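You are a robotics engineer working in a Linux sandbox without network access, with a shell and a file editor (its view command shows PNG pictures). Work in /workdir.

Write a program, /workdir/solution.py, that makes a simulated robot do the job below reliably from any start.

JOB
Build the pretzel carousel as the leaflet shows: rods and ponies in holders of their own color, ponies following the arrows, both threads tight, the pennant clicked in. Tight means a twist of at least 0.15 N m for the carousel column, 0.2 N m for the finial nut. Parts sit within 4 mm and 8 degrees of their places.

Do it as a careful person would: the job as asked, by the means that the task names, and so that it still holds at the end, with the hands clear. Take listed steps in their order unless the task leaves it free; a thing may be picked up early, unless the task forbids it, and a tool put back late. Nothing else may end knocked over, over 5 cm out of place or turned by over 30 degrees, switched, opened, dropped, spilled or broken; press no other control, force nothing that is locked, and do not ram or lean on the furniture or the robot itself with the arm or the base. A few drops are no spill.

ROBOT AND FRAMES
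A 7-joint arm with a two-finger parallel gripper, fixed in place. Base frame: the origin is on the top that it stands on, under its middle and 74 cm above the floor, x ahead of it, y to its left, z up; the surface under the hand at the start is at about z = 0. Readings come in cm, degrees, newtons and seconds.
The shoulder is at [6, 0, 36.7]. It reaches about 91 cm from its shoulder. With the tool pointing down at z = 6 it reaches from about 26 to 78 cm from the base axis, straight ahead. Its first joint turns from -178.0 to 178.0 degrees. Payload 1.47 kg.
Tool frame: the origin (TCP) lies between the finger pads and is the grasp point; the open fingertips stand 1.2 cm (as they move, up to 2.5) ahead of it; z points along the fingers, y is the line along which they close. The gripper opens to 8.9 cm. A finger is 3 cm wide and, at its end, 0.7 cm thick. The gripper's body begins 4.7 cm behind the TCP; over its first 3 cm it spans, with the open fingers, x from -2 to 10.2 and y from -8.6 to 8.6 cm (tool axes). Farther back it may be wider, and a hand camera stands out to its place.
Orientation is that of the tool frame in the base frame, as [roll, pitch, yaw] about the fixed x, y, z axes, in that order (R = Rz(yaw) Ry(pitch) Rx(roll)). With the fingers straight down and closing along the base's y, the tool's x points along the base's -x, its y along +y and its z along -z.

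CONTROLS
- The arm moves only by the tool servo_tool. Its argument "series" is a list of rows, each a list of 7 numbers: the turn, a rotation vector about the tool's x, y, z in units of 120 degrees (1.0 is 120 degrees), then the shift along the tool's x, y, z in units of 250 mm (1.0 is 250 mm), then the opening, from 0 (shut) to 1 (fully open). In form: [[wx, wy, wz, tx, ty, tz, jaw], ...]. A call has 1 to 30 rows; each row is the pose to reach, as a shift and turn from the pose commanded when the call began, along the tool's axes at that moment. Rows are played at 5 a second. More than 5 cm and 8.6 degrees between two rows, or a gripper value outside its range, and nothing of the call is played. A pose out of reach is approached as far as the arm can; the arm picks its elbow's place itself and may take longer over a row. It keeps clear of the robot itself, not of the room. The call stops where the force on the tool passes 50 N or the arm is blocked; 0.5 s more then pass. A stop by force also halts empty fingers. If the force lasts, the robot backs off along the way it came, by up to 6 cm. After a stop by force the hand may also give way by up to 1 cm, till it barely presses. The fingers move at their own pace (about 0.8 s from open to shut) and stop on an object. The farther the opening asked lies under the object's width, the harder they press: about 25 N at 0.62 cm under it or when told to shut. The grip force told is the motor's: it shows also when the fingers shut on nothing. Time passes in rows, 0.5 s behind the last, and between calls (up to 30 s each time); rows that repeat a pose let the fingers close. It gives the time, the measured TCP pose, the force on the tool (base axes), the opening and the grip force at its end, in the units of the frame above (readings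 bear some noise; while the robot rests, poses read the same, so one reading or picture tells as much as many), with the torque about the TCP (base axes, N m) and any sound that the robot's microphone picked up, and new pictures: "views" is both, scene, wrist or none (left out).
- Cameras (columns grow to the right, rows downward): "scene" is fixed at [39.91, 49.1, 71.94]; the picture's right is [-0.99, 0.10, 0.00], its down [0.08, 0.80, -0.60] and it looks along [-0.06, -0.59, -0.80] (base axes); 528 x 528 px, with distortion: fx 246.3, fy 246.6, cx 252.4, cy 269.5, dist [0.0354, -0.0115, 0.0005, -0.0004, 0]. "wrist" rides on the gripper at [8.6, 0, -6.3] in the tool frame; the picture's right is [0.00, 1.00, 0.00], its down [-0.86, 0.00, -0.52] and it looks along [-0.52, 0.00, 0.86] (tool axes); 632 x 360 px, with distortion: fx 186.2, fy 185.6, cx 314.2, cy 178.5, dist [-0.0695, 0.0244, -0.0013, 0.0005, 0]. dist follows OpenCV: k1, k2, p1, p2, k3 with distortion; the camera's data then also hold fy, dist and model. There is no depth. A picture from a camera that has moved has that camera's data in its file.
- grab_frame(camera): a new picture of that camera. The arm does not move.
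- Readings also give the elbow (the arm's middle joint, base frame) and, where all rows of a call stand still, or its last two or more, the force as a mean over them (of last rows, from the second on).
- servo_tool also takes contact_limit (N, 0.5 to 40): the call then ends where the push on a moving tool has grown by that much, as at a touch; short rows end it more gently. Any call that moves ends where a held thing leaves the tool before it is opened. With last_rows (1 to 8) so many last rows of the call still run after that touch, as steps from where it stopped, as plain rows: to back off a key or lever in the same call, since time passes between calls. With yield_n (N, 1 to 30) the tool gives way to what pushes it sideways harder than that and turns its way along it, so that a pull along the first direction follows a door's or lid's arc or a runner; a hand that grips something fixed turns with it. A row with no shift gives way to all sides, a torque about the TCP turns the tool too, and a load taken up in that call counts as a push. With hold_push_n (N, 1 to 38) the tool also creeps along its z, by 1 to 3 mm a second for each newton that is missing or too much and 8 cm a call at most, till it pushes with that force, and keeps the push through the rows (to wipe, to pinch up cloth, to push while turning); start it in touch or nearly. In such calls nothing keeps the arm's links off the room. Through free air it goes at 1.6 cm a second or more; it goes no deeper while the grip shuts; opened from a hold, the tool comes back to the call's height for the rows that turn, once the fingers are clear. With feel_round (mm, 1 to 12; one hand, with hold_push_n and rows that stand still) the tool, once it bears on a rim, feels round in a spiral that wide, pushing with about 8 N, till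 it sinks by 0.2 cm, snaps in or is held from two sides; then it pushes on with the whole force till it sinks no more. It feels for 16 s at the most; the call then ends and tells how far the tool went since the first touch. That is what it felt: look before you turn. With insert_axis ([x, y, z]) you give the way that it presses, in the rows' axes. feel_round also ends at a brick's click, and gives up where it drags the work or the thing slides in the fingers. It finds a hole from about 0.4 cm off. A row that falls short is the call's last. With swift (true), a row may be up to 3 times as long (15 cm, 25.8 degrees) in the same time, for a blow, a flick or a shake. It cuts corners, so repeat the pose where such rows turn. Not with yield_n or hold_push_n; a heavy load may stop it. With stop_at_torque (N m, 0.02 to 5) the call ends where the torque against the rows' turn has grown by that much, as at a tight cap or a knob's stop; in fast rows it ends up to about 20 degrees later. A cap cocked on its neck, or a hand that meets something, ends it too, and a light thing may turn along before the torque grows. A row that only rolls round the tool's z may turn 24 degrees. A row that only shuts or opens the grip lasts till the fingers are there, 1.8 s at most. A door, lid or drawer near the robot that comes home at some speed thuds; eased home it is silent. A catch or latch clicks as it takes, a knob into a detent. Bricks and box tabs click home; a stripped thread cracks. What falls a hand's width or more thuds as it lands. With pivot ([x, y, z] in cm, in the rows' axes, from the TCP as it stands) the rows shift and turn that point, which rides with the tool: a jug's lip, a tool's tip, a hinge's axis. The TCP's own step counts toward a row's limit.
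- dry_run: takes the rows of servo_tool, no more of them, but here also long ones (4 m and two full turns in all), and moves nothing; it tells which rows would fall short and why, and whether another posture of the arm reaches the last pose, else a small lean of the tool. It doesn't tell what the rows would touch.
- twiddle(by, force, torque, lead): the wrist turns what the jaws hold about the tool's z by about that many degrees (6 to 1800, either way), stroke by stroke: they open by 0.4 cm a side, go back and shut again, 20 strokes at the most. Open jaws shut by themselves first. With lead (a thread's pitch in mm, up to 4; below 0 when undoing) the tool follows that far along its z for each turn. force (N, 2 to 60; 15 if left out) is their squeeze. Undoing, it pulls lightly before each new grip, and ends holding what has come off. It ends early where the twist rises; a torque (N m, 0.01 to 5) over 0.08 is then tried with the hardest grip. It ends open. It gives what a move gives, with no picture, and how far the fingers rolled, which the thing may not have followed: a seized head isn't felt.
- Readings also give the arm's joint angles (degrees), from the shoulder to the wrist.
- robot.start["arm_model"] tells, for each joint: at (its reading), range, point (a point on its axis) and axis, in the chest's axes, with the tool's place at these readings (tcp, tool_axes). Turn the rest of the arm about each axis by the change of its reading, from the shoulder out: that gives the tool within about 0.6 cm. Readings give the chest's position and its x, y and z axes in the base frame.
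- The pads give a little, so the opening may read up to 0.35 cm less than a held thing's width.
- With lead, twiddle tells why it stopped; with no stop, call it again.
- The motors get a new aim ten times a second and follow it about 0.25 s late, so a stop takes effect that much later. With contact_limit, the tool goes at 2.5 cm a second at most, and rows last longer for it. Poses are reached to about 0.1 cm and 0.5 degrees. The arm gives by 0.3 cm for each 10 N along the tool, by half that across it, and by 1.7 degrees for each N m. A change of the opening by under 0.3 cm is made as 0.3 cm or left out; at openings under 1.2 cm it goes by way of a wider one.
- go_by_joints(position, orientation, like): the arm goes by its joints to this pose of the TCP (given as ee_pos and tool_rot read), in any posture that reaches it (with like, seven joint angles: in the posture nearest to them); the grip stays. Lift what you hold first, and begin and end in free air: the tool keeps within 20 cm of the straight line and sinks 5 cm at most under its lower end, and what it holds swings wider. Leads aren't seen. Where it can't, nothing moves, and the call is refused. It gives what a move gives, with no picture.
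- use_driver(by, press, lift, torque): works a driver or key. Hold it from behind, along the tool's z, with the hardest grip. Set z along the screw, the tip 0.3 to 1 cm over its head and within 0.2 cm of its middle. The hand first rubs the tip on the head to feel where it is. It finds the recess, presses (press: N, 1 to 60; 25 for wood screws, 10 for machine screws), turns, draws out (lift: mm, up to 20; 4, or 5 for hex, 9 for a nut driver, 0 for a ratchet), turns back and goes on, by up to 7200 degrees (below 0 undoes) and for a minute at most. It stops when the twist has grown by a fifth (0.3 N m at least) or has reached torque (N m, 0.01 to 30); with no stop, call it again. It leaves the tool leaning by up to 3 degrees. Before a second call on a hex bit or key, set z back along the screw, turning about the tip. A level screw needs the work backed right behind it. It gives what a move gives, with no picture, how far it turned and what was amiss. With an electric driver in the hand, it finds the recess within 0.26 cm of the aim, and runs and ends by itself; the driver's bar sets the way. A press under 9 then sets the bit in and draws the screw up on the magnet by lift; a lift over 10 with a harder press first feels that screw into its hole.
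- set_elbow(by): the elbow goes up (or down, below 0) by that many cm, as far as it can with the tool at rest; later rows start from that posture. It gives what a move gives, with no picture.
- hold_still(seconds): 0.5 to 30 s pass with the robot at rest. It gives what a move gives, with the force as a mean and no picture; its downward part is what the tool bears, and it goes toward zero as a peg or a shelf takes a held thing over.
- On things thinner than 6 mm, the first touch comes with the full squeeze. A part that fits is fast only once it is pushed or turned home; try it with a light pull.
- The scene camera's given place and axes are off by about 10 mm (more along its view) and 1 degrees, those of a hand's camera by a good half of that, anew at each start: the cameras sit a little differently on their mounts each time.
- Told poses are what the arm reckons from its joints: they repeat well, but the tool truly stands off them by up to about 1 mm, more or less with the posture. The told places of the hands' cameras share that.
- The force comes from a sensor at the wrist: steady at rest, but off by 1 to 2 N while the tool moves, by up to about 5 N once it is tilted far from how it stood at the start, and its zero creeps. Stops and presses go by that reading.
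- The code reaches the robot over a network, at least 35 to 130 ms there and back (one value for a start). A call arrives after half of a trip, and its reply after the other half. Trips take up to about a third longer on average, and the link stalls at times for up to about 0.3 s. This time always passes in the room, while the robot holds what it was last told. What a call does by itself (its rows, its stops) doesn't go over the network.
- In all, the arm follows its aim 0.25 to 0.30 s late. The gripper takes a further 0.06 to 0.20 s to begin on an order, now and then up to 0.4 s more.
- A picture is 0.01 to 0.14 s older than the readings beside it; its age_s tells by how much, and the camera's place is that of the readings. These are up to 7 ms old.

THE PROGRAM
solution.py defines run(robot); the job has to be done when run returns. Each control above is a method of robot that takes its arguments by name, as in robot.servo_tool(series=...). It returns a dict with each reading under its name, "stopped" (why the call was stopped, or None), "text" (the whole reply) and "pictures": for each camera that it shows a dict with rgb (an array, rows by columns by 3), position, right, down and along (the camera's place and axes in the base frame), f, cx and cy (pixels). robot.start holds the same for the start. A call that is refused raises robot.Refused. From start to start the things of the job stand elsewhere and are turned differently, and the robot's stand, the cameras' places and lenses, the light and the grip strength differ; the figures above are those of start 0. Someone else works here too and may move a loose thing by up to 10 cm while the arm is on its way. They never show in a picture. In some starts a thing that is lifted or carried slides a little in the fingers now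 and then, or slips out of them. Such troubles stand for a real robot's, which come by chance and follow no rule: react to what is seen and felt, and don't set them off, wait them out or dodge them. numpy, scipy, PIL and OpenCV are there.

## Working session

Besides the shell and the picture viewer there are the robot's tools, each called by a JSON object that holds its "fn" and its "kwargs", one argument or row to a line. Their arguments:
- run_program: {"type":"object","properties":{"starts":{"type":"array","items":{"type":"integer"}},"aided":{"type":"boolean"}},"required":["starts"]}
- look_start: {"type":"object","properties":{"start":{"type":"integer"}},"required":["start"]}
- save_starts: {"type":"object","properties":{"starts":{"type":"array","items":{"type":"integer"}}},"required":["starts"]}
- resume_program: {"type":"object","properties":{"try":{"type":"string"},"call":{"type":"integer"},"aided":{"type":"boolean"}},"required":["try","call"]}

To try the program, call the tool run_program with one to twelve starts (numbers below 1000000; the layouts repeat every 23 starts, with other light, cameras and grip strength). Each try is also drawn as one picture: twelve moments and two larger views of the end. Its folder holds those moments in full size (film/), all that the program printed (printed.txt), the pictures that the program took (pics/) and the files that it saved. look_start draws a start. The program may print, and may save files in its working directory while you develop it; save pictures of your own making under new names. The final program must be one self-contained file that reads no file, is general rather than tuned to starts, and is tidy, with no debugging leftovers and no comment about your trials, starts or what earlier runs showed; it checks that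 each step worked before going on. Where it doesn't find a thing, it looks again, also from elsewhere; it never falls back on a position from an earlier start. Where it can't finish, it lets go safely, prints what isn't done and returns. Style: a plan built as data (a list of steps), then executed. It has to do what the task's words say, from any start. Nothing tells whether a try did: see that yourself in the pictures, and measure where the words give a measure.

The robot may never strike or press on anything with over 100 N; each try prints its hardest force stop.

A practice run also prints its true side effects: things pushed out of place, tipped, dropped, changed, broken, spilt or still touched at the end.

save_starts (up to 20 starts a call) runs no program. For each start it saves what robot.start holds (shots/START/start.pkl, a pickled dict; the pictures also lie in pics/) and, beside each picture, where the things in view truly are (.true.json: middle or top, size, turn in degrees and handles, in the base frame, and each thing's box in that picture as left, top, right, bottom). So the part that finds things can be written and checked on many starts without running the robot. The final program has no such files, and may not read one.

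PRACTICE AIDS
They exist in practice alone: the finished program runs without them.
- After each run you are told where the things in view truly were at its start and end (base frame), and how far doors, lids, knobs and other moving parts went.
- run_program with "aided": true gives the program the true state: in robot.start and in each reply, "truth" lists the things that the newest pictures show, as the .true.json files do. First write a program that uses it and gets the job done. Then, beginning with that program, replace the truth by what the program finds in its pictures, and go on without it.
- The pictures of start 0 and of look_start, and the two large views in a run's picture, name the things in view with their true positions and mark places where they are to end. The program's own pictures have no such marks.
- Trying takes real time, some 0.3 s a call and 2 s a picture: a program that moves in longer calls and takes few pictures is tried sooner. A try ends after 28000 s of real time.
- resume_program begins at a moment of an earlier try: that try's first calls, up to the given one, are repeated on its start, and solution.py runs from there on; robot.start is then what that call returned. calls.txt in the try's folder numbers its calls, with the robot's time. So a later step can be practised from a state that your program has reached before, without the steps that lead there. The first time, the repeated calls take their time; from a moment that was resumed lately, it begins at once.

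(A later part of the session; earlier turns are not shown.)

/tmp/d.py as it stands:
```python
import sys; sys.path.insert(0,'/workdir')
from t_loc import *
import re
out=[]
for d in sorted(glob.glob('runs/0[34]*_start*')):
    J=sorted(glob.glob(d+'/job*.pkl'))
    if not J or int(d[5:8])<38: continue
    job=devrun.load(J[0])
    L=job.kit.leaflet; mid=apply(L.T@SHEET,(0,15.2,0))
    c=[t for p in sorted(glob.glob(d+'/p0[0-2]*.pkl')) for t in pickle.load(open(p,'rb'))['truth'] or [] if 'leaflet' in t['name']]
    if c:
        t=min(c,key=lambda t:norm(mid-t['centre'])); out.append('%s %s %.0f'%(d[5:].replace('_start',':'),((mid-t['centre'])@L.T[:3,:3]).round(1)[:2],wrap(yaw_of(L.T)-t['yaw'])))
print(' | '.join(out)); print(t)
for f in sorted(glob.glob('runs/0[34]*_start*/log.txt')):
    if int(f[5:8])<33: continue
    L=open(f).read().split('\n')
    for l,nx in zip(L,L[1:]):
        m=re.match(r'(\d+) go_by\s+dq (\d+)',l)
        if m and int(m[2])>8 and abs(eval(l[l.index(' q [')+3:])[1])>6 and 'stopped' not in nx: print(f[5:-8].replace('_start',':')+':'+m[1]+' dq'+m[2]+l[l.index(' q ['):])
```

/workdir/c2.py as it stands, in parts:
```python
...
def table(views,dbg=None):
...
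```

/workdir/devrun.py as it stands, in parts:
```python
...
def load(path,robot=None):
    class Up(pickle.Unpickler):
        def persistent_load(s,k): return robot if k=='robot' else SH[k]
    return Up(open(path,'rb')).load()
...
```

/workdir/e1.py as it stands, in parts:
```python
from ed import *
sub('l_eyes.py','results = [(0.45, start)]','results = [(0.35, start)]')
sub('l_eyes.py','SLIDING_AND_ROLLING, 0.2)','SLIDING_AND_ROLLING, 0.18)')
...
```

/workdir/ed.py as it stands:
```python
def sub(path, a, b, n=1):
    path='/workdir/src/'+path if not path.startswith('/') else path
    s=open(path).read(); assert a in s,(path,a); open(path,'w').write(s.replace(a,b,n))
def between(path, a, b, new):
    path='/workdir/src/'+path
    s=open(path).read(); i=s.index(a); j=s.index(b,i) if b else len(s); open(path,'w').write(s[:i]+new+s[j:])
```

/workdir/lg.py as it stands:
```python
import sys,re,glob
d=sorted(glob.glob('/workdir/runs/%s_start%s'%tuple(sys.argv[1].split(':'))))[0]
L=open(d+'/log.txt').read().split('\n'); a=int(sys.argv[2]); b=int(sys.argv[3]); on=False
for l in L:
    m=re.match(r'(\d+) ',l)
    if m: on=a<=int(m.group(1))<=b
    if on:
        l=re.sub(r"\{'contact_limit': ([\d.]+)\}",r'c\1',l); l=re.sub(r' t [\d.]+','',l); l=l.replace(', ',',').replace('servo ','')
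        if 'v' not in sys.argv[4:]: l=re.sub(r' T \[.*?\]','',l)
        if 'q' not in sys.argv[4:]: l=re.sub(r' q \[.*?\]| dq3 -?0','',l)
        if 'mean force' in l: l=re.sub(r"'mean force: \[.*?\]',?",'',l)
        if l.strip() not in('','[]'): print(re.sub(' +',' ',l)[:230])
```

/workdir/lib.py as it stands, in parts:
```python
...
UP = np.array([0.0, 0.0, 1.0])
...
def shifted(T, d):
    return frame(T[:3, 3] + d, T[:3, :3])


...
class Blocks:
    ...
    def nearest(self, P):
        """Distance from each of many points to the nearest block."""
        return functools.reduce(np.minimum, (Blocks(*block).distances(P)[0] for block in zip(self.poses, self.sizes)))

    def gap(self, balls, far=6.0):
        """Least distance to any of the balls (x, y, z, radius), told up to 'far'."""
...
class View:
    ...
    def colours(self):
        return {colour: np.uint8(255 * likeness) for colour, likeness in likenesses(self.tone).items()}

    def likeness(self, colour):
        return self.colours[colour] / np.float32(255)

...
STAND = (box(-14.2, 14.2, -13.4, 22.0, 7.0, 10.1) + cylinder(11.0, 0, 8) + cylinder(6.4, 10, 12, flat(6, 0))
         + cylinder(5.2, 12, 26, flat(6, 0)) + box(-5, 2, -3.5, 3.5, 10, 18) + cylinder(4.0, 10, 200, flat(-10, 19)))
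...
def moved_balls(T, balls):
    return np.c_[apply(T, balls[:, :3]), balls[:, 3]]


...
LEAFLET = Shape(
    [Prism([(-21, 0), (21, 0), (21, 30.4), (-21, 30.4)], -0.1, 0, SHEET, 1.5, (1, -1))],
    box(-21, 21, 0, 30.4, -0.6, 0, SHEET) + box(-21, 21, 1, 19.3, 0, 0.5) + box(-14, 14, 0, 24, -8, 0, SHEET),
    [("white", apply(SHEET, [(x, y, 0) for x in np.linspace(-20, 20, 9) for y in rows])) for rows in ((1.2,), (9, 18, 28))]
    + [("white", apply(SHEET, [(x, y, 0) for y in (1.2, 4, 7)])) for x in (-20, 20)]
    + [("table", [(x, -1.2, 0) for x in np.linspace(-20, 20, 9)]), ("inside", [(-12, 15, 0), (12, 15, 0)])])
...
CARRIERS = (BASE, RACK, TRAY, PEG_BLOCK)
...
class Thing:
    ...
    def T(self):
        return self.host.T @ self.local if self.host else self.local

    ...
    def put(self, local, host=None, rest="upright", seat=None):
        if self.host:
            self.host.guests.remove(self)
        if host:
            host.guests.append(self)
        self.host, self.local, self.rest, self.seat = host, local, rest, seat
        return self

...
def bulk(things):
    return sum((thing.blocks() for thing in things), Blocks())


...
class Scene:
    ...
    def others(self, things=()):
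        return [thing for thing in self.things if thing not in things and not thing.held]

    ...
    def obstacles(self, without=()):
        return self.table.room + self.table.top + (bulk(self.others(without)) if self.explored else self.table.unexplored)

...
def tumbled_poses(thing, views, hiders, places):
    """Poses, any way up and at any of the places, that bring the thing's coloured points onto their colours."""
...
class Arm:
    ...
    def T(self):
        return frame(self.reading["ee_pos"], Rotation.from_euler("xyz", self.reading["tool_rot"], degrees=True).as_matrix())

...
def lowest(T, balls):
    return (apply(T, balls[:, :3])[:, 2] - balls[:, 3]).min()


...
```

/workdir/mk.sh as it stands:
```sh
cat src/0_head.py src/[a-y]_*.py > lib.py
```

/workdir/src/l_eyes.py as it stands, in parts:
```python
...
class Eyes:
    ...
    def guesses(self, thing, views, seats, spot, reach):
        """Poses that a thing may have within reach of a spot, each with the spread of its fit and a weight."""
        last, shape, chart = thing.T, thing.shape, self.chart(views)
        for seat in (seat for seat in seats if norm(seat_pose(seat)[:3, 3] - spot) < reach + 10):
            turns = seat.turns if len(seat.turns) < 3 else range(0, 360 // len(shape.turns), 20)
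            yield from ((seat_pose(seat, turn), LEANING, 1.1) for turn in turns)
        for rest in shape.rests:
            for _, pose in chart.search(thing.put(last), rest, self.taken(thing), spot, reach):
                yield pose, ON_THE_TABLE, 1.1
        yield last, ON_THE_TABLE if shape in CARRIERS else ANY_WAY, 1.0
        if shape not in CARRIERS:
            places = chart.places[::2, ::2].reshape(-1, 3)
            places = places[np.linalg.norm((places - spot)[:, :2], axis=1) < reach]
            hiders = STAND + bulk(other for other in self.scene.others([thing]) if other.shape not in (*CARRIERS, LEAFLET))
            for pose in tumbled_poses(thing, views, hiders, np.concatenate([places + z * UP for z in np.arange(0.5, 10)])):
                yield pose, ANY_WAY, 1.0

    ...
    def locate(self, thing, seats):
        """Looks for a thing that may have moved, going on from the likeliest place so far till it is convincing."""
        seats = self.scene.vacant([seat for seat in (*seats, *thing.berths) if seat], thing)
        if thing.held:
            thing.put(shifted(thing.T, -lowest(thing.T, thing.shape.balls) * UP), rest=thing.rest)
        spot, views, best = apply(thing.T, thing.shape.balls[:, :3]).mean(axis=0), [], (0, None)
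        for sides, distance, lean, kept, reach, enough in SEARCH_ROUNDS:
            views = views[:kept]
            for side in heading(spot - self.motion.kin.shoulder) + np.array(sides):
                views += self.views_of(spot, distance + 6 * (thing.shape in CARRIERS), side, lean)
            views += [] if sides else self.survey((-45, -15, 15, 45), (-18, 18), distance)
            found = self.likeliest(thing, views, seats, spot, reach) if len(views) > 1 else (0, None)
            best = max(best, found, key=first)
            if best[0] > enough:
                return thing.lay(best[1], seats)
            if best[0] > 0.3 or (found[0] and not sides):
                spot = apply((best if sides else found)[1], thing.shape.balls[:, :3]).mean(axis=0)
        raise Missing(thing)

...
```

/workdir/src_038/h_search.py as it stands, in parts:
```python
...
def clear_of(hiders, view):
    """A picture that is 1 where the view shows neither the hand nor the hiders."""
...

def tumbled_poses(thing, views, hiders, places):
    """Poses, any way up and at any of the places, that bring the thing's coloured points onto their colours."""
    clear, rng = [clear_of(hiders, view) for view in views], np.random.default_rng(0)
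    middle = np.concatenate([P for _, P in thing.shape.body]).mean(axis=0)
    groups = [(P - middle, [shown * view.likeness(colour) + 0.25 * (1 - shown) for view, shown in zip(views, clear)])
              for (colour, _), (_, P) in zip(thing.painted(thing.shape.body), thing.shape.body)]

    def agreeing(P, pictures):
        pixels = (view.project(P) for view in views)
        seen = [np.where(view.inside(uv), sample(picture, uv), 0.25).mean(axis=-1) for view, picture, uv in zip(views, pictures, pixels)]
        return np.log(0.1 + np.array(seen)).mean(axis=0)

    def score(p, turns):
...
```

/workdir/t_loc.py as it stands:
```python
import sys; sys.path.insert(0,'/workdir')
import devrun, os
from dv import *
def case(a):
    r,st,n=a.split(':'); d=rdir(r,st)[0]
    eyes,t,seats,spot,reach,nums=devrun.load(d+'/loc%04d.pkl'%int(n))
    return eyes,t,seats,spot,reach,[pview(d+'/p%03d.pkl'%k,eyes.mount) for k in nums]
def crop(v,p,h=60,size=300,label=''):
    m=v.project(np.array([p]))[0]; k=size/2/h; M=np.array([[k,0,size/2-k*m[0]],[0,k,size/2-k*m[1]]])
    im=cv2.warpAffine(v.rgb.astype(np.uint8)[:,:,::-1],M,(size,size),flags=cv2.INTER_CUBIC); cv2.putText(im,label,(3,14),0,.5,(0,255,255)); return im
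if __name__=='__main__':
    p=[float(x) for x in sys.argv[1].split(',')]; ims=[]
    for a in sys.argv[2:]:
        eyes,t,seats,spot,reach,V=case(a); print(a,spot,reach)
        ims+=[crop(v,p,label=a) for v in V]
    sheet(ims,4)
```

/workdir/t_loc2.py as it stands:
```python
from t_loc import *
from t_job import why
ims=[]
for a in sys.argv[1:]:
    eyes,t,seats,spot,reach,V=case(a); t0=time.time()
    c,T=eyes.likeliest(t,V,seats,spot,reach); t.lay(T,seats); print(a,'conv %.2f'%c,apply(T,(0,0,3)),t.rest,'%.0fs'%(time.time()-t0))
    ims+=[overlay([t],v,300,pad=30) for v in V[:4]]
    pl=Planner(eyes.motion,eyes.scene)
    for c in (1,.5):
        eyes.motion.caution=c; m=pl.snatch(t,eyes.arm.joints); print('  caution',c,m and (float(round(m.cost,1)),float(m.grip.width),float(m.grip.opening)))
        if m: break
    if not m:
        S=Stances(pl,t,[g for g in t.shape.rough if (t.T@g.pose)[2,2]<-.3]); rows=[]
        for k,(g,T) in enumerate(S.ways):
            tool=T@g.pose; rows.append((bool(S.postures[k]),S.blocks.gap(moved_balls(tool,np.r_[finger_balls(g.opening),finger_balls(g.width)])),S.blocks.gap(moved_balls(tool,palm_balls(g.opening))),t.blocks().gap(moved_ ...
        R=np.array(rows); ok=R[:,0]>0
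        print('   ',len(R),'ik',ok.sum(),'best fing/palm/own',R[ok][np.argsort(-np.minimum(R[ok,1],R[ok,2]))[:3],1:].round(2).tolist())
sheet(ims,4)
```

```bash
cd /workdir && sed -i 's/; print(t)$//' /tmp/d.py && python3 /tmp/d.py; python3 - <<'E'
import pickle,glob,json
print({t['name'] for p in glob.glob('runs/040_start20/p*.pkl') for t in pickle.load(open(p,'rb'))['truth'] or []})
import collections
c=collections.Counter()
for f in glob.glob('shots/*/pics/*.true.json'):
    j=json.load(open(f)); j=j if isinstance(j,list) else j.get('things',j)
    for t in j: c[t['name']]+=1
print(c)
E
grep -h REFUSED runs/0[34]*/log.txt | wc -l;  grep -c REFUSED runs/0[34]*/log.txt | grep -v ":0"
```

```text
033:4:395 dq9 q [-102, 8, -9, 177, -18, -35, 0]
038:7:537 dq10 q [45, 25, -34, 155, 2, -10, -137]
038:8:440 dq9 q [21, 19, 26, 118, 105, -12, -90]
040:13:40 dq9 q [20, 18, -29, 117, -108, -13, 80]
040:20:1089 dq80 q [92, 59, -85, 132, -25, -82, 53]
{'striped canopy', 'rod guide', 'yellow pony', 'purple pony', 'pink pretzel rod', 'white pretzel rod', 'carousel column', 'blue pony', 'carousel base'}
Counter({'pink pretzel rod': 378, 'white pretzel rod': 378, 'blue pony': 252, 'yellow pony': 252, 'purple pony': 252, 'carousel base': 126, 'rod guide': 126, 'striped canopy': 126, 'carousel column': 126})
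169
runs/032_start12/log.txt:8
runs/032_start15/log.txt:3
runs/032_start16/log.txt:1
runs/032_start17/log.txt:8
runs/032_start19/log.txt:12
runs/033_start1/log.txt:6
runs/033_start16/log.txt:6
runs/033_start19/log.txt:20
runs/033_start2/log.txt:11
runs/033_start22/log.txt:19
runs/033_start3/log.txt:3
runs/033_start4/log.txt:17
runs/033_start5/log.txt:4
runs/036_start19/log.txt:4
runs/038_start14/log.txt:4
runs/038_start8/log.txt:4
runs/038_start9/log.txt:2
runs/039_start1/log.txt:16
runs/039_start3/log.txt:3
runs/040_start10/log.txt:3
runs/040_start13/log.txt:3
runs/040_start20/log.txt:5
runs/040_start5/log.txt:7
```

```bash
cd /workdir && python3 - <<'E'
from ed import *
sub('l_eyes.py','''            hiders = STAND + bulk(other for other in self.scene.others([thing]) if other.shape not in (*CARRIERS, LEAFLET))
            for pose in tumbled_poses(thing, views, hiders, np.concatenate([places + z * UP for z in np.arange(0.5, 10)])):
''','''            places, around = np.concatenate([places + z * UP for z in np.arange(0.5, 18)]), self.scene.others([thing])
            places = places[np.abs((self.scene.table.top + bulk(around)).nearest(places) - 2) < 2.5]
            alike = bulk(other for other in around if other.shape not in (*CARRIERS, LEAFLET) and (other.colour or not thing.colour))
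            for pose in tumbled_poses(thing, views, STAND + alike, places):
''')
E
sh mk.sh; python3 t_loc2.py 040:10:368 040:10:377 040:10:424 040:10:466 | grep -v "caution 1 None"; python3 ctx.py 040:20 "stand as planned" 0 14 24 | cut -c1-170
```

```text
040:10:368 conv 0.28 [47.91 23.36  2.76] upright 3s
  caution 0.5 None
    912 ik 520 best fing/palm/own [[0.72, 2.66, -0.03], [0.72, 2.66, -0.11], [0.65, 2.49, -0.22]]
040:10:377 conv 0.37 [48.21 23.4   1.39] upright 6s
  caution 0.5 None
    684 ik 496 best fing/palm/own [[0.03, 1.4, -0.34], [0.03, 1.4, -0.22], [0.01, 1.59, -0.11]]
040:10:424 conv 0.25 [70.16 44.33  0.4 ] on its left 3s
  caution 0.5 None
    2700 ik 274 best fing/palm/own [[-0.78, 0.56, -0.11], [-0.78, 0.56, -0.11], [-0.82, 0.67, -0.03]]
040:10:466 conv 0.59 [69.91 44.35  2.44] upright 3s
  caution 0.5 None
    948 ik 96 best fing/palm/own [[-0.75, -0.31, 0.6], [-0.75, 0.06, 0.6], [-0.76, 0.14, 0.6]]
 fit blue pony HELD n44 m0.64 [-0.02 -0.01 0.07] [ 0.1 -0.1 0 ] | err [-0.01 -0.04] z0 2.6/1.4 tilt 3 dyaw -0.6
 fit pony tray n96 m0.57 [ 0.23 -0.07 0.04] [ 0. 0 0.3] 
## seat the blue pony: things don't stand as planned [874s]
542 n2 d0.32 [56.85,-24.23,6.09] [-178.4,-48.8,65.2] F [0.3,-0.8,0.7] w 5.28
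543 n13 d14.18 [56.63,-24.22,20.25] [-178.4,-48.8,65.6] F [0.8,0.3,0.4] w 5.28
544 go [49.93,-22.92,29.78] [172.9,18.9,-33.4] F [0.3,0.6,0.4] w 5.28
545 go [57.58,-22.72,19.64] [-160.1,-47.0,-128.1] F [0.6,0.2,0.8] w 5.28
p126 fit blue pony HELD n64 m0.53 [ 0.01 0.01 -0.07] [ 0.4 -0.1 0. ] | err [-0.22 0.05] z0 15.7/14.7 tilt 12 dyaw -0.2
```

View /workdir/v/a.png

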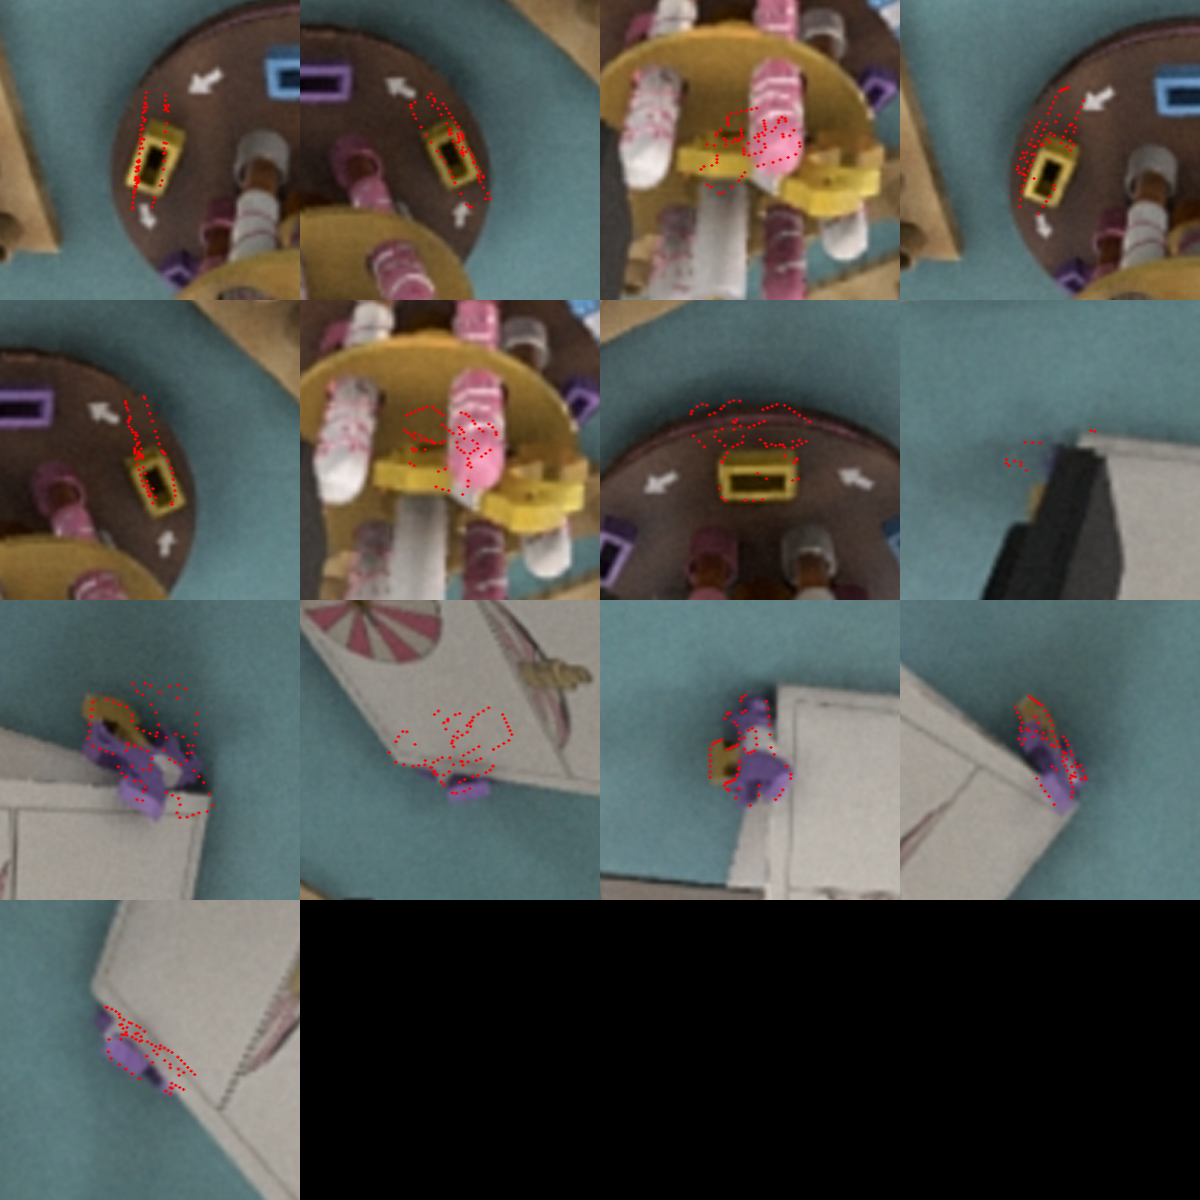

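```bash
cd /workdir && python3 t_loc2.py 040:10:391 040:10:401 040:10:721 040:10:706| grep -v "caution 1 None\|ik"; python3 t_loc.py 39.2,28.6,13.3 040:10:377 040:10:706; python3 lg.py 040:20 526 541 | cut -c1-150
```

```text
040:10:391 conv 0.30 [47.08 23.82  1.81] upright 7s
  caution 0.5 None
040:10:401 conv 0.21 [47.54 23.16  2.11] upright 4s
  caution 0.5 None
040:10:721 conv 0.38 [33.32 27.78  1.75] upright 8s
  caution 0.5 None
040:10:706 conv 0.17 [33.71 28.69  2.01] on its left 6s
  caution 0.5 None
040:10:377 [47.65 22.78  3.78] 30
040:10:706 [33.79 28.    2.11] 30
526 pic p122
 fit blue pony HELD n75 m0.79 [-0. 0.01 0.02] [-0.4 0. -0. ] | err [ 0.04 -0.01] z0 2.6/1.5 tilt 3 dyaw 0.1
 fit blue pony HELD n66 m0.73 [0. 0.05 0.11] [-0.6 0. -0. ] | err [ 0.1 -0.04] z0 2.7/1.5 tilt 3 dyaw 0.1
 fit pony tray n99 m0.62 [-0.21 -0.07 0.06] [0. 0. 0.] 
527 c7.0 n2 d0.15 [56.73,-24.09,5.99] [-179.0,-49.0,65.4] F [0.2,-0.1,0.1] w 5.28
528 c3.0 n27 d2.53 [56.74,-24.1,5.52] [-179.0,-49.0,65.4] F [0.5,0.4,1.2] w 5.28
 ['stopped in row 8: TOUCH']
529 c4.0 n22 d2.04 [56.73,-24.11,5.52] [-179.0,-49.0,65.4] F [0.5,0.6,1.1] w 5.28
 ['stopped in row 3: TOUCH']
530 n2 d0.50 [56.7,-24.06,5.98] [-179.0,-49.0,65.4] F [1.0,0.3,0.5] w 5.28
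531 pic p123
 fit blue pony HELD n75 m0.77 [ 0.01 -0.02 0. ] [ 0.3 -0.1 -0. ] | err [0.03 0. ] z0 2.5/1.4 tilt 3 dyaw 0.2
 fit blue pony HELD n66 m0.74 [0.01 0.03 0.02] [-0.1 -0.1 -0. ] | err [ 0.11 -0.03] z0 2.5/1.4 tilt 3 dyaw 0.2
 fit pony tray n90 m0.64 [ 0.08 0.15 -0.01] [-0. -0. -0.2] 
532 c7.0 n2 d0.19 [56.7,-24.2,5.94] [-179.0,-49.1,64.9] F [0.9,1.2,0.8] w 5.28
533 c3.0 n27 d2.51 [56.65,-24.26,5.48] [-179.0,-49.0,64.9] F [0.7,0.4,1.0] w 5.28
 ['stopped in row 8: TOUCH']
534 c4.0 n22 d2.01 [56.65,-24.26,5.48] [-179.0,-49.0,64.9] F [0.5,0.8,1.0] w 5.28
 ['stopped in row 4: TOUCH']
535 n2 d0.50 [56.66,-24.26,5.99] [-179.1,-49.0,64.9] F [0.5,0.3,0.5] w 5.28
536 pic p124
 fit blue pony HELD n75 m0.79 [ 0. 0. -0.] [-0.3 0.1 -0. ] | err [-0. -0.] z0 2.5/1.5 tilt 3 dyaw -0.4
 fit blue pony HELD n66 m0.80 [0.01 0.05 0.04] [-0.7 0.1 -0. ] | err [ 0.07 -0.04] z0 2.6/1.5 tilt 3 dyaw -0.4
 fit pony tray n91 m0.45 [-0.08 -0.29 0.02] [ 0. -0. 0.6] 
537 c7.0 n2 d0.37 [56.92,-24.49,5.96] [-178.2,-48.9,65.1] F [-0.2,1.1,1.0] w 5.28
538 c3.0 n27 d2.51 [56.92,-24.53,5.49] [-178.3,-48.9,65.1] F [0.4,0.8,1.3] w 5.28
 ['stopped in row 8: TOUCH']
539 c4.0 n22 d2.01 [56.91,-24.54,5.49] [-178.3,-48.9,65.1] F [0.4,0.4,1.5] w 5.28
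 ['stopped in row 4: TOUCH']
540 n2 d0.50 [56.87,-24.52,5.96] [-178.3,-48.8,65.1] F [0.5,0.4,0.6] w 5.28
541 pic p125
 fit blue pony HELD n44 m0.64 [-0.02 -0.01 0.07] [ 0.1 -0.1 -0. ] | err [-0.01 -0.04] z0 2.6/1.4 tilt 3 dyaw -0.6
 fit blue pony HELD n55 m0.64 [-0.01 0.07 0.06] [ 0.2 -0. -0. ] | err [ 0.09 -0.09] z0 2.6/1.4 tilt 3 dyaw -0.6
 fit blue pony HELD n55 m0.55 [-0.02 0.06 0.15] [-1.2 0.1 -0. ] | err [ 0.11 -0.09] z0 2.7/1.4 tilt 3 dyaw -0.6
 fit blue pony HELD n59 m0.64 [-0.01 0.08 -0.07] [-0.3 0.1 -0. ] | err [ 0.16 -0.11] z0 2.6/1.4 tilt 3 dyaw -0.6
 fit blue pony HELD n44 m0.55 [-0.01 0.12 0.12] [-0.6 -0. -0. ] | err [ 0.1 -0.09] z0 2.1/1.4 tilt 3 dyaw -0.6
 fit blue pony HELD n55 m0.55 [-0.01 0.03 0.07] [ 1.3 -0. -0. ] | err [ 0.07 -0.08] z0 2.1/1.4 tilt 3 dyaw -0.6
 fit blue pony HELD n64 m0.78 [-0.02 -0.04 0.15] [ 0.9 0.1 -0. ] | err [ 0.04 -0.05] z0 2.2/1.4 tilt 3 dyaw -0.6
 fit blue pony HELD n60 m0.57 [-0.02 0.1 0.21] [-1.1 0.1 -0. ] | err [ 0.16 -0.11] z0 2.3/1.4 tilt 3 dyaw -0.6
 fit blue pony HELD n47 m0.60 [-0.01 -0.08 -0.2 ] [ 0.1 0.1 -0. ] | err [-0.08 -0.01] z0 2.9/1.4 tilt 3 dyaw -0.6
 fit blue pony HELD n67 m0.70 [-0.02 -0. -0.23] [ 0.2 0.1 -0. ] | err [ 0.02 -0.05] z0 2.9/1.4 tilt 3 dyaw -0.6
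 fit blue pony HELD n55 m0.53 [-0.01 0.04 -0.26] [-1.4 0.1 -0. ] | err [ 0.1 -0.09] z0 2.9/1.4 tilt 3 dyaw -0.6
 fit blue pony HELD n57 m0.58 [-0.01 -0.01 -0.29] [ 1. 0. -0.] | err [ 0.07 -0.08] z0 3.0/1.4 tilt 3 dyaw -0.6
 fit blue pony HELD n75 m0.80 [-0.03 -0.01 0.06] [ 0.2 0.1 -0. ] | err [-0. -0.03] z0 2.5/1.4 tilt 3 dyaw -0.6
 fit pony tray n96 m0.57 [ 0.23 -0.07 0.04] [ 0. -0. 0.3] 
## seat the blue pony: things don't stand as planned [874s]
```

View /workdir/v/a.png

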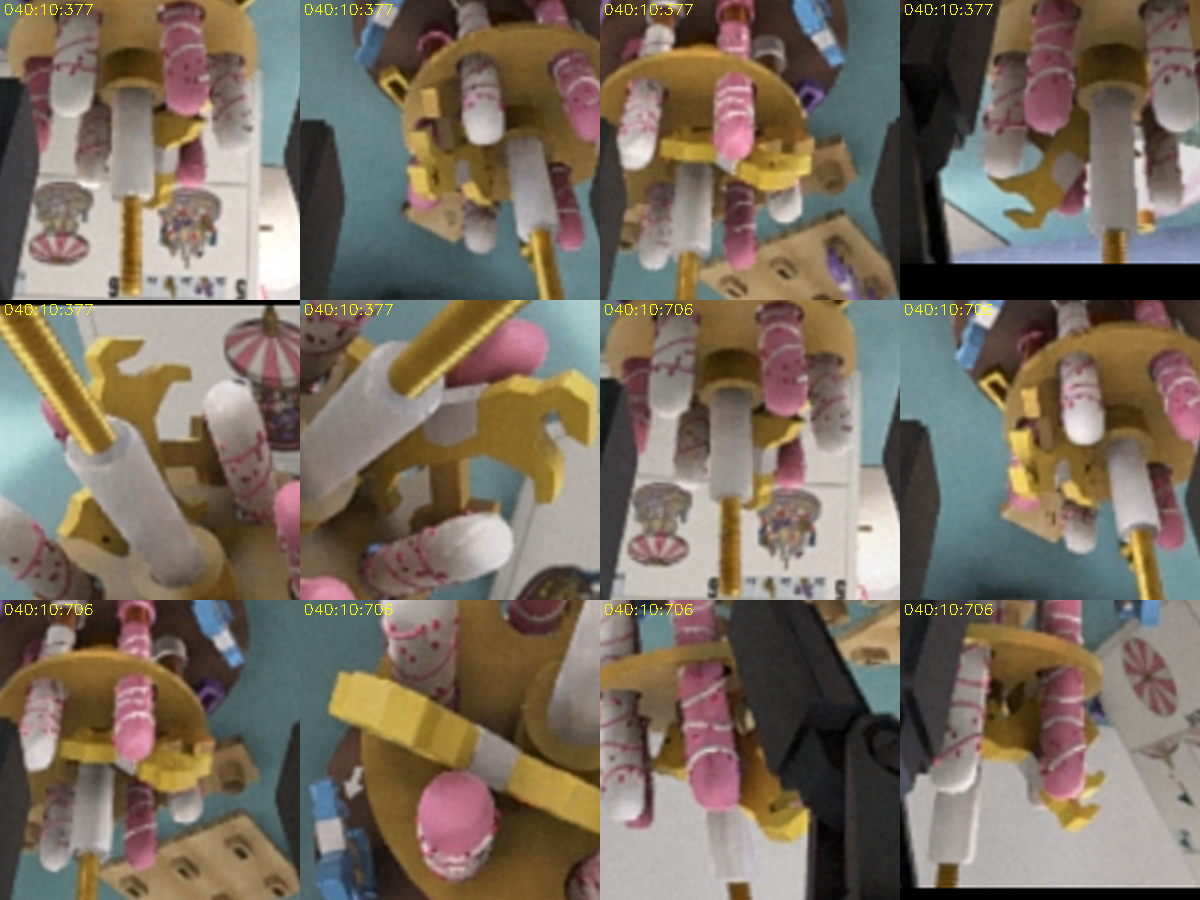

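```bash
cd /workdir && python3 - <<'E'
from ed import *
sub('l_eyes.py','''            alike = bulk(other for other in around if other.shape not in (*CARRIERS, LEAFLET) and (other.colour or not thing.colour))
            for pose in tumbled_poses(thing, views, STAND + alike, places):
''','''            for pose in tumbled_poses(thing, views, [other for other in around if other.shape not in CARRIERS], places):
''')
sub('h_search.py','''def tumbled_poses(thing, views, hiders, places):
    """Poses, any way up and at any of the places, that bring the thing's coloured points onto their colours."""
    clear, rng = [clear_of(hiders, view) for view in views], np.random.default_rng(0)
''','''def tumbled_poses(thing, views, others, places):
    """Poses, any way up and at any of the places, that bring the thing's coloured points onto their colours.
    Other things may hide it, and those of its own colour must not be taken for it."""
    alike, rng = bulk(other for other in others if other.colour == thing.colour), np.random.default_rng(0)
    masks = [(clear_of(alike, view), 0.25 * (1 - clear_of(STAND + bulk(others), view))) for view in views]
''')
sub('h_search.py','''[shown * view.likeness(colour) + 0.25 * (1 - shown) for view, shown in zip(views, clear)]''','''[np.maximum(shown * view.likeness(colour), doubt) for view, (shown, doubt) in zip(views, masks)]''')
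sub('l_eyes.py','''            thing.put(shifted(thing.T, -lowest(thing.T, thing.shape.balls) * UP), rest=thing.rest)
''','''            below, fall = self.scene.obstacles(), (shifted(thing.T, -z * UP) for z in np.arange(0, thing.T[2, 3] + 10, 0.5))
            thing.put(next((T for T in fall if below.gap(moved_balls(T, thing.shape.balls)) < 0.3), thing.T), rest=thing.rest)
''')
E
sh mk.sh; python3 t_loc2.py 040:10:368 040:10:377 040:10:706 040:10:391 039:3:415 038:9:481 | grep -v "caution 1 None\|ik"; python3 lg.py 040:20 486 512 | cut -c1-140 | awk '/fit blue pony HELD/{if(n++>1)next} /pic/{n=0} 1'
```

```text
040:10:368 conv 0.62 [39.23 28.45 13.24] upright 4s
  caution 1 (5.1, 4.4, 5.6)
040:10:377 conv 0.45 [47.73 22.4   1.3 ] upright 6s
  caution 0.5 None
040:10:706 conv 0.41 [38.94 28.43 13.14] upright 6s
  caution 1 (5.6, 4.4, 5.6)
040:10:391 conv 0.47 [47.53 24.34  1.73] upright 7s
  caution 0.5 None
039:3:415 conv 0.77 [  4.01 -37.67   2.41] on its left 6s
  caution 1 (17.3, 1.7, 2.4)
038:9:481 conv 0.48 [ 35.44 -24.59   3.63] on its left 3s
  caution 1 (2.7, 1.7, 2.9)
486 c7.0 n2 d2.50 dq3 1 [48.16,-13.05,6.46] [177.3,5.2,-140.9] F [0.2,0.1,0.8] w 5.28
487 c3.0 n21 d2.00 [48.17,-13.11,5.5] [177.3,5.2,-140.9] F [0.5,0.5,1.0] w 5.28
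 ['stopped in row 12: TOUCH']
488 n1 d0.00 [48.17,-13.11,5.5] [177.3,5.2,-140.9] F [0.5,0.5,0.7] w 6.48
489 n2 d0.97 [48.15,-12.95,6.5] [177.3,5.2,-140.9] F [0.2,0.8,0.6] w 6.48
490 n12 d12.00 dq3 -4 [48.06,-12.86,18.47] [177.3,5.2,-140.9] F [0.1,0.5,0.5] w 6.48
491 n1 d0.00 [48.05,-12.85,18.46] [177.3,5.2,-140.9] F [-0.1,0.3,0.4] w 6.48
492 go_by dq 1 [47.29,-13.48,18.62] [-180.0,38.1,-140.9] F [-0.1,0.5,0.4] w 6.48
493 pic p114
 fit blue pony n74 m0.88 [-0.05 0.03 -0.03] [-0. -0. 2.3] | err [-0.03 0.06] z0 3.4/3.0 tilt 90 dyaw -0.4
494 c7.0 n5 d10.70 dq3 2 [47.34,-13.61,7.91] [179.8,38.0,-138.4] F [0.5,0.8,1.0] w 6.48
495 pic p115
 fit blue pony n72 m0.81 [-0.02 0.08 -0.03] [-0. -0. 1.7] | err [0.01 0.08] z0 3.4/3.0 tilt 90 dyaw 1.3
496 c7.0 n2 d2.50 [47.49,-13.61,5.43] [179.9,38.1,-136.8] F [0.2,0.5,0.5] w 6.48
497 c4.0 n4 d1.00 [47.43,-13.6,4.41] [179.9,38.1,-136.8] F [0.4,0.4,0.3] w 6.48
498 n1 d0.00 [47.43,-13.61,4.42] [179.9,38.1,-136.8] F [0.4,0.3,0.8] w 5.28
499 n2 d1.00 [47.43,-13.63,5.33] [179.9,38.1,-136.7] F [-0.1,0.2,0.5] w 5.28
500 n13 d13.20 dq3 -4 [47.25,-13.54,18.61] [179.8,38.1,-136.8] F [0.0,0.4,0.3] w 5.28
500 go_by_joints REFUSED it found no way there; nothing moved {'position': [56.7,-24.3,20.3],'like': [-43.4,39.3,0.0,91.5,49.5,78.1,-133.1],
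501 go_by dq 0 [54.41,-18.33,20.35] [-134.0,0.3,-35.2] F [0.5,0.6,0.7] w 5.28
502 go_by dq 0 [56.68,-24.26,20.27] [180.0,-52.2,65.7] F [0.3,0.3,0.5] w 5.28
503 pic p116
 fit blue pony HELD n74 m0.64 [-0.01 0.02 0.06] [ 0.6 0.6 -0. ] | err [ 0.03 -0.02] z0 15.9/15.8 tilt 1 dyaw -0.3
 fit blue pony HELD n70 m0.63 [-0.01 0.12 -0.01] [-3.2 0.4 -0. ] | err [ 0.13 -0.07] z0 15.8/15.8 tilt 1 dyaw -0.4
 fit pony tray n109 m0.72 [0.11 0.05 0.05] [ 0. -0. 0.2] 
504 c7.0 n5 d11.28 dq3 1 [56.76,-24.19,8.94] [-179.4,-51.6,65.2] F [0.2,0.5,0.4] w 5.28
505 pic p117
 fit blue pony HELD n74 m0.55 [-0.01 0.05 0.01] [-0.5 0.4 -0. ] | err [ 0.04 -0.07] z0 4.5/4.5 tilt 1 dyaw -0.3
 fit blue pony HELD n66 m0.64 [-0. 0.13 -0.11] [-0.7 0.5 -0. ] | err [ 0.15 -0.12] z0 4.4/4.5 tilt 1 dyaw -0.4
 fit pony tray n89 m0.69 [ 0.05 -0.1 0.06] [ 0. -0. 0.] 
506 c7.0 n2 d2.90 [56.84,-24.16,6.31] [179.6,-49.3,66.5] F [-0.1,0.3,0.6] w 5.28
 ['stopped in row 2: TOUCH']
507 c3.0 n30 d2.84 [56.84,-24.16,6.31] [179.6,-49.3,66.5] F [0.2,0.6,0.7] w 5.28
 ['stopped in row 3: TOUCH']
508 c4.0 n30 d2.84 [56.84,-24.16,6.28] [179.5,-49.3,66.5] F [0.1,0.6,0.6] w 5.28
 ['stopped in row 4: TOUCH']
509 pic p118
 fit blue pony HELD n75 m0.76 [-0.03 0.03 -0.01] [ 0.4 0.3 -0. ] | err [-0.03 0. ] z0 2.8/1.7 tilt 3 dyaw 0.1
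 fit blue pony HELD n51 m0.67 [-0.02 0.04 0.12] [-0.5 0.1 -0. ] | err [-0. -0.02] z0 2.9/1.7 tilt 3 dyaw 0.1
 fit pony tray n99 m0.63 [0.08 0.07 0.04] [ 0. -0. -0.] 
510 n2 d0.50 [56.84,-24.13,6.76] [179.5,-49.3,66.5] F [0.6,0.5,0.2] w 5.28
511 pic p119
 fit blue pony HELD n44 m0.66 [ 0.01 -0.01 0. ] [ 0.8 0.1 -0. ] | err [-0.04 0.02] z0 3.3/2.2 tilt 3 dyaw 0.1
 fit blue pony HELD n51 m0.53 [0.01 0.01 0.04] [-0.4 0.1 -0. ] | err [-0. 0.01] z0 3.3/2.2 tilt 3 dyaw 0.1
 fit pony tray n100 m0.49 [-0.07 -0.12 0.02] [ 0. -0. 0.4] 
512 c7.0 n2 d0.16 [56.84,-24.37,6.76] [-179.0,-49.0,65.9] F [0.2,0.4,0.6] w 5.28
```

```bash
cd /workdir && cat t_hand2.py; python3 -c "
import pickle; d=pickle.load(open('runs/040_start20/p117.pkl','rb')); print(d['truth'][:1], [t for t in d['truth'] if 'blue' in t['name']])"
```

```text
from dv import *
import devrun,os,copy
def mount_of(st):
    d=(rdir('033',st)+rdir('032',st))[0]; return devrun.load(sorted(glob.glob(d+'/s[0-9]*.pkl'))[-1])
if not os.path.exists('hand2.pkl'):
    C=[]
    for d in rdir('033'):
        loc=None
        for f in sorted(glob.glob(d+'/s[0-9]*.pkl')):
            e=devrun.load(f); t=next(iter(e.arm.guests),None)
            if not t or t.shape is not PONY: loc=None; continue
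            if loc is None: loc=t.local
            if e.arm.width>5 and t.T[2,2]>.8: C.append((d,int(f[-7:-4]),loc,t.colour,e.mount))
    for d in rdir('034')+rdir('036')+rdir('035'):
        m=mount_of(d.split('start')[1]).mount; loc=None; keep=0
        for f in sorted(glob.glob(d+'/p[0-9]*.pkl')):
            p=pickle.load(open(f,'rb')); H=frame(p['ee_pos'],rpy(p['tool_rot']))
            x=[x for x in p['truth'] if 'pony' in x['name'] and norm(x['centre']-H[:3,3])<3]
            if not(5<p['w']<5.4 and x): loc=None; continue
            x=x[0]
            if loc is None and x['tilt']<2: loc=inv(H)@flat(*x['centre'][:2],x['yaw'],x['centre'][2]-3); keep=0
            if loc is not None and (x['tilt']>2 or norm(apply(H@loc,(0,0,3))-x['centre'])>.3): C.append((d,int(f[-7:-4]),loc,x['name'].split()[0],m))
    pickle.dump(C,open('hand2.pkl','wb'))
C=pickle.load(open('hand2.pkl','rb'))
E0=devrun.load(rdir("033","3")[0]+"/s062.pkl"); E0.scene.things=[]
def run(c):
    d,n,loc,col,m=c; v=pview(d+'/p%03d.pkl'%n,m); p=v.pic; e=E0; e.arm.reading=dict(ee_pos=p['ee_pos'],tool_rot=p['tool_rot'],gripper_width=p['w'])
    t=e.arm.guests[0]; t.local=loc; t.colour=col; T0=t.T
    x=[x for x in p['truth'] if col+' pony'==x['name'] and norm(x['centre']-e.arm.T[:3,3])<4]
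    if not x: return None
    x=x[0]; e.track_in_hand(t,[v]); T=t.T
    err=(apply(T,(0,0,3))-x['centre'])@T[:3,:3]; tilt=np.degrees(np.arccos(min(1,T[2,2])))
    return err,tilt,x['tilt'],Rotation.from_matrix(T0[:3,:3].T@T[:3,:3]).as_rotvec(degrees=True),v,t
if __name__=='__main__':
    R=[];t0=time.time();ims=[]
    for c in C:
        r=run(c)
        if not r: continue
        R.append((*r[0],r[1]-r[2],r[2]))
        if abs(r[1]-r[2])>2.5 or np.abs(r[0]).max()>0.35:
            print(c[0][-11:],c[1],r[0],'tilt %.0f/%d'%r[1:3],r[3].round(0)); ims.append(overlay([r[5]],r[4],250,label=c[0][-11:]+' %d'%c[1]))
    R=np.array(R); print(len(R),'%.2fs'%((time.time()-t0)/len(R)))
    for m in (R[:,4]<3,R[:,4]>=3): print(m.sum(),R[m].mean(0),R[m].std(0))
    if ims: sheet(ims[:20],5)
[{'name': 'carousel base', 'centre': [35.9, -35.1, 2.1], 'size': [18.4, 18.4, 4.2], 'yaw': -51.0, 'tilt': 0, 'foot_top_z': [0.0, 4.2]}] [{'name': 'blue pony', 'centre': [57.2, -23.2, 7.5], 'size': [5.4, 0.8, 6.0], 'yaw': -24.0, 'tilt': 1, 'foot_top_z': [4.5, 10.5]}, {'name': 'blue pony', 'centre': [62.6, -32.3, 4.0], 'size': [5.4, 0.8, 6.0], 'yaw': -24.0, 'tilt': 0, 'foot_top_z': [1.0, 7.0]}]
```

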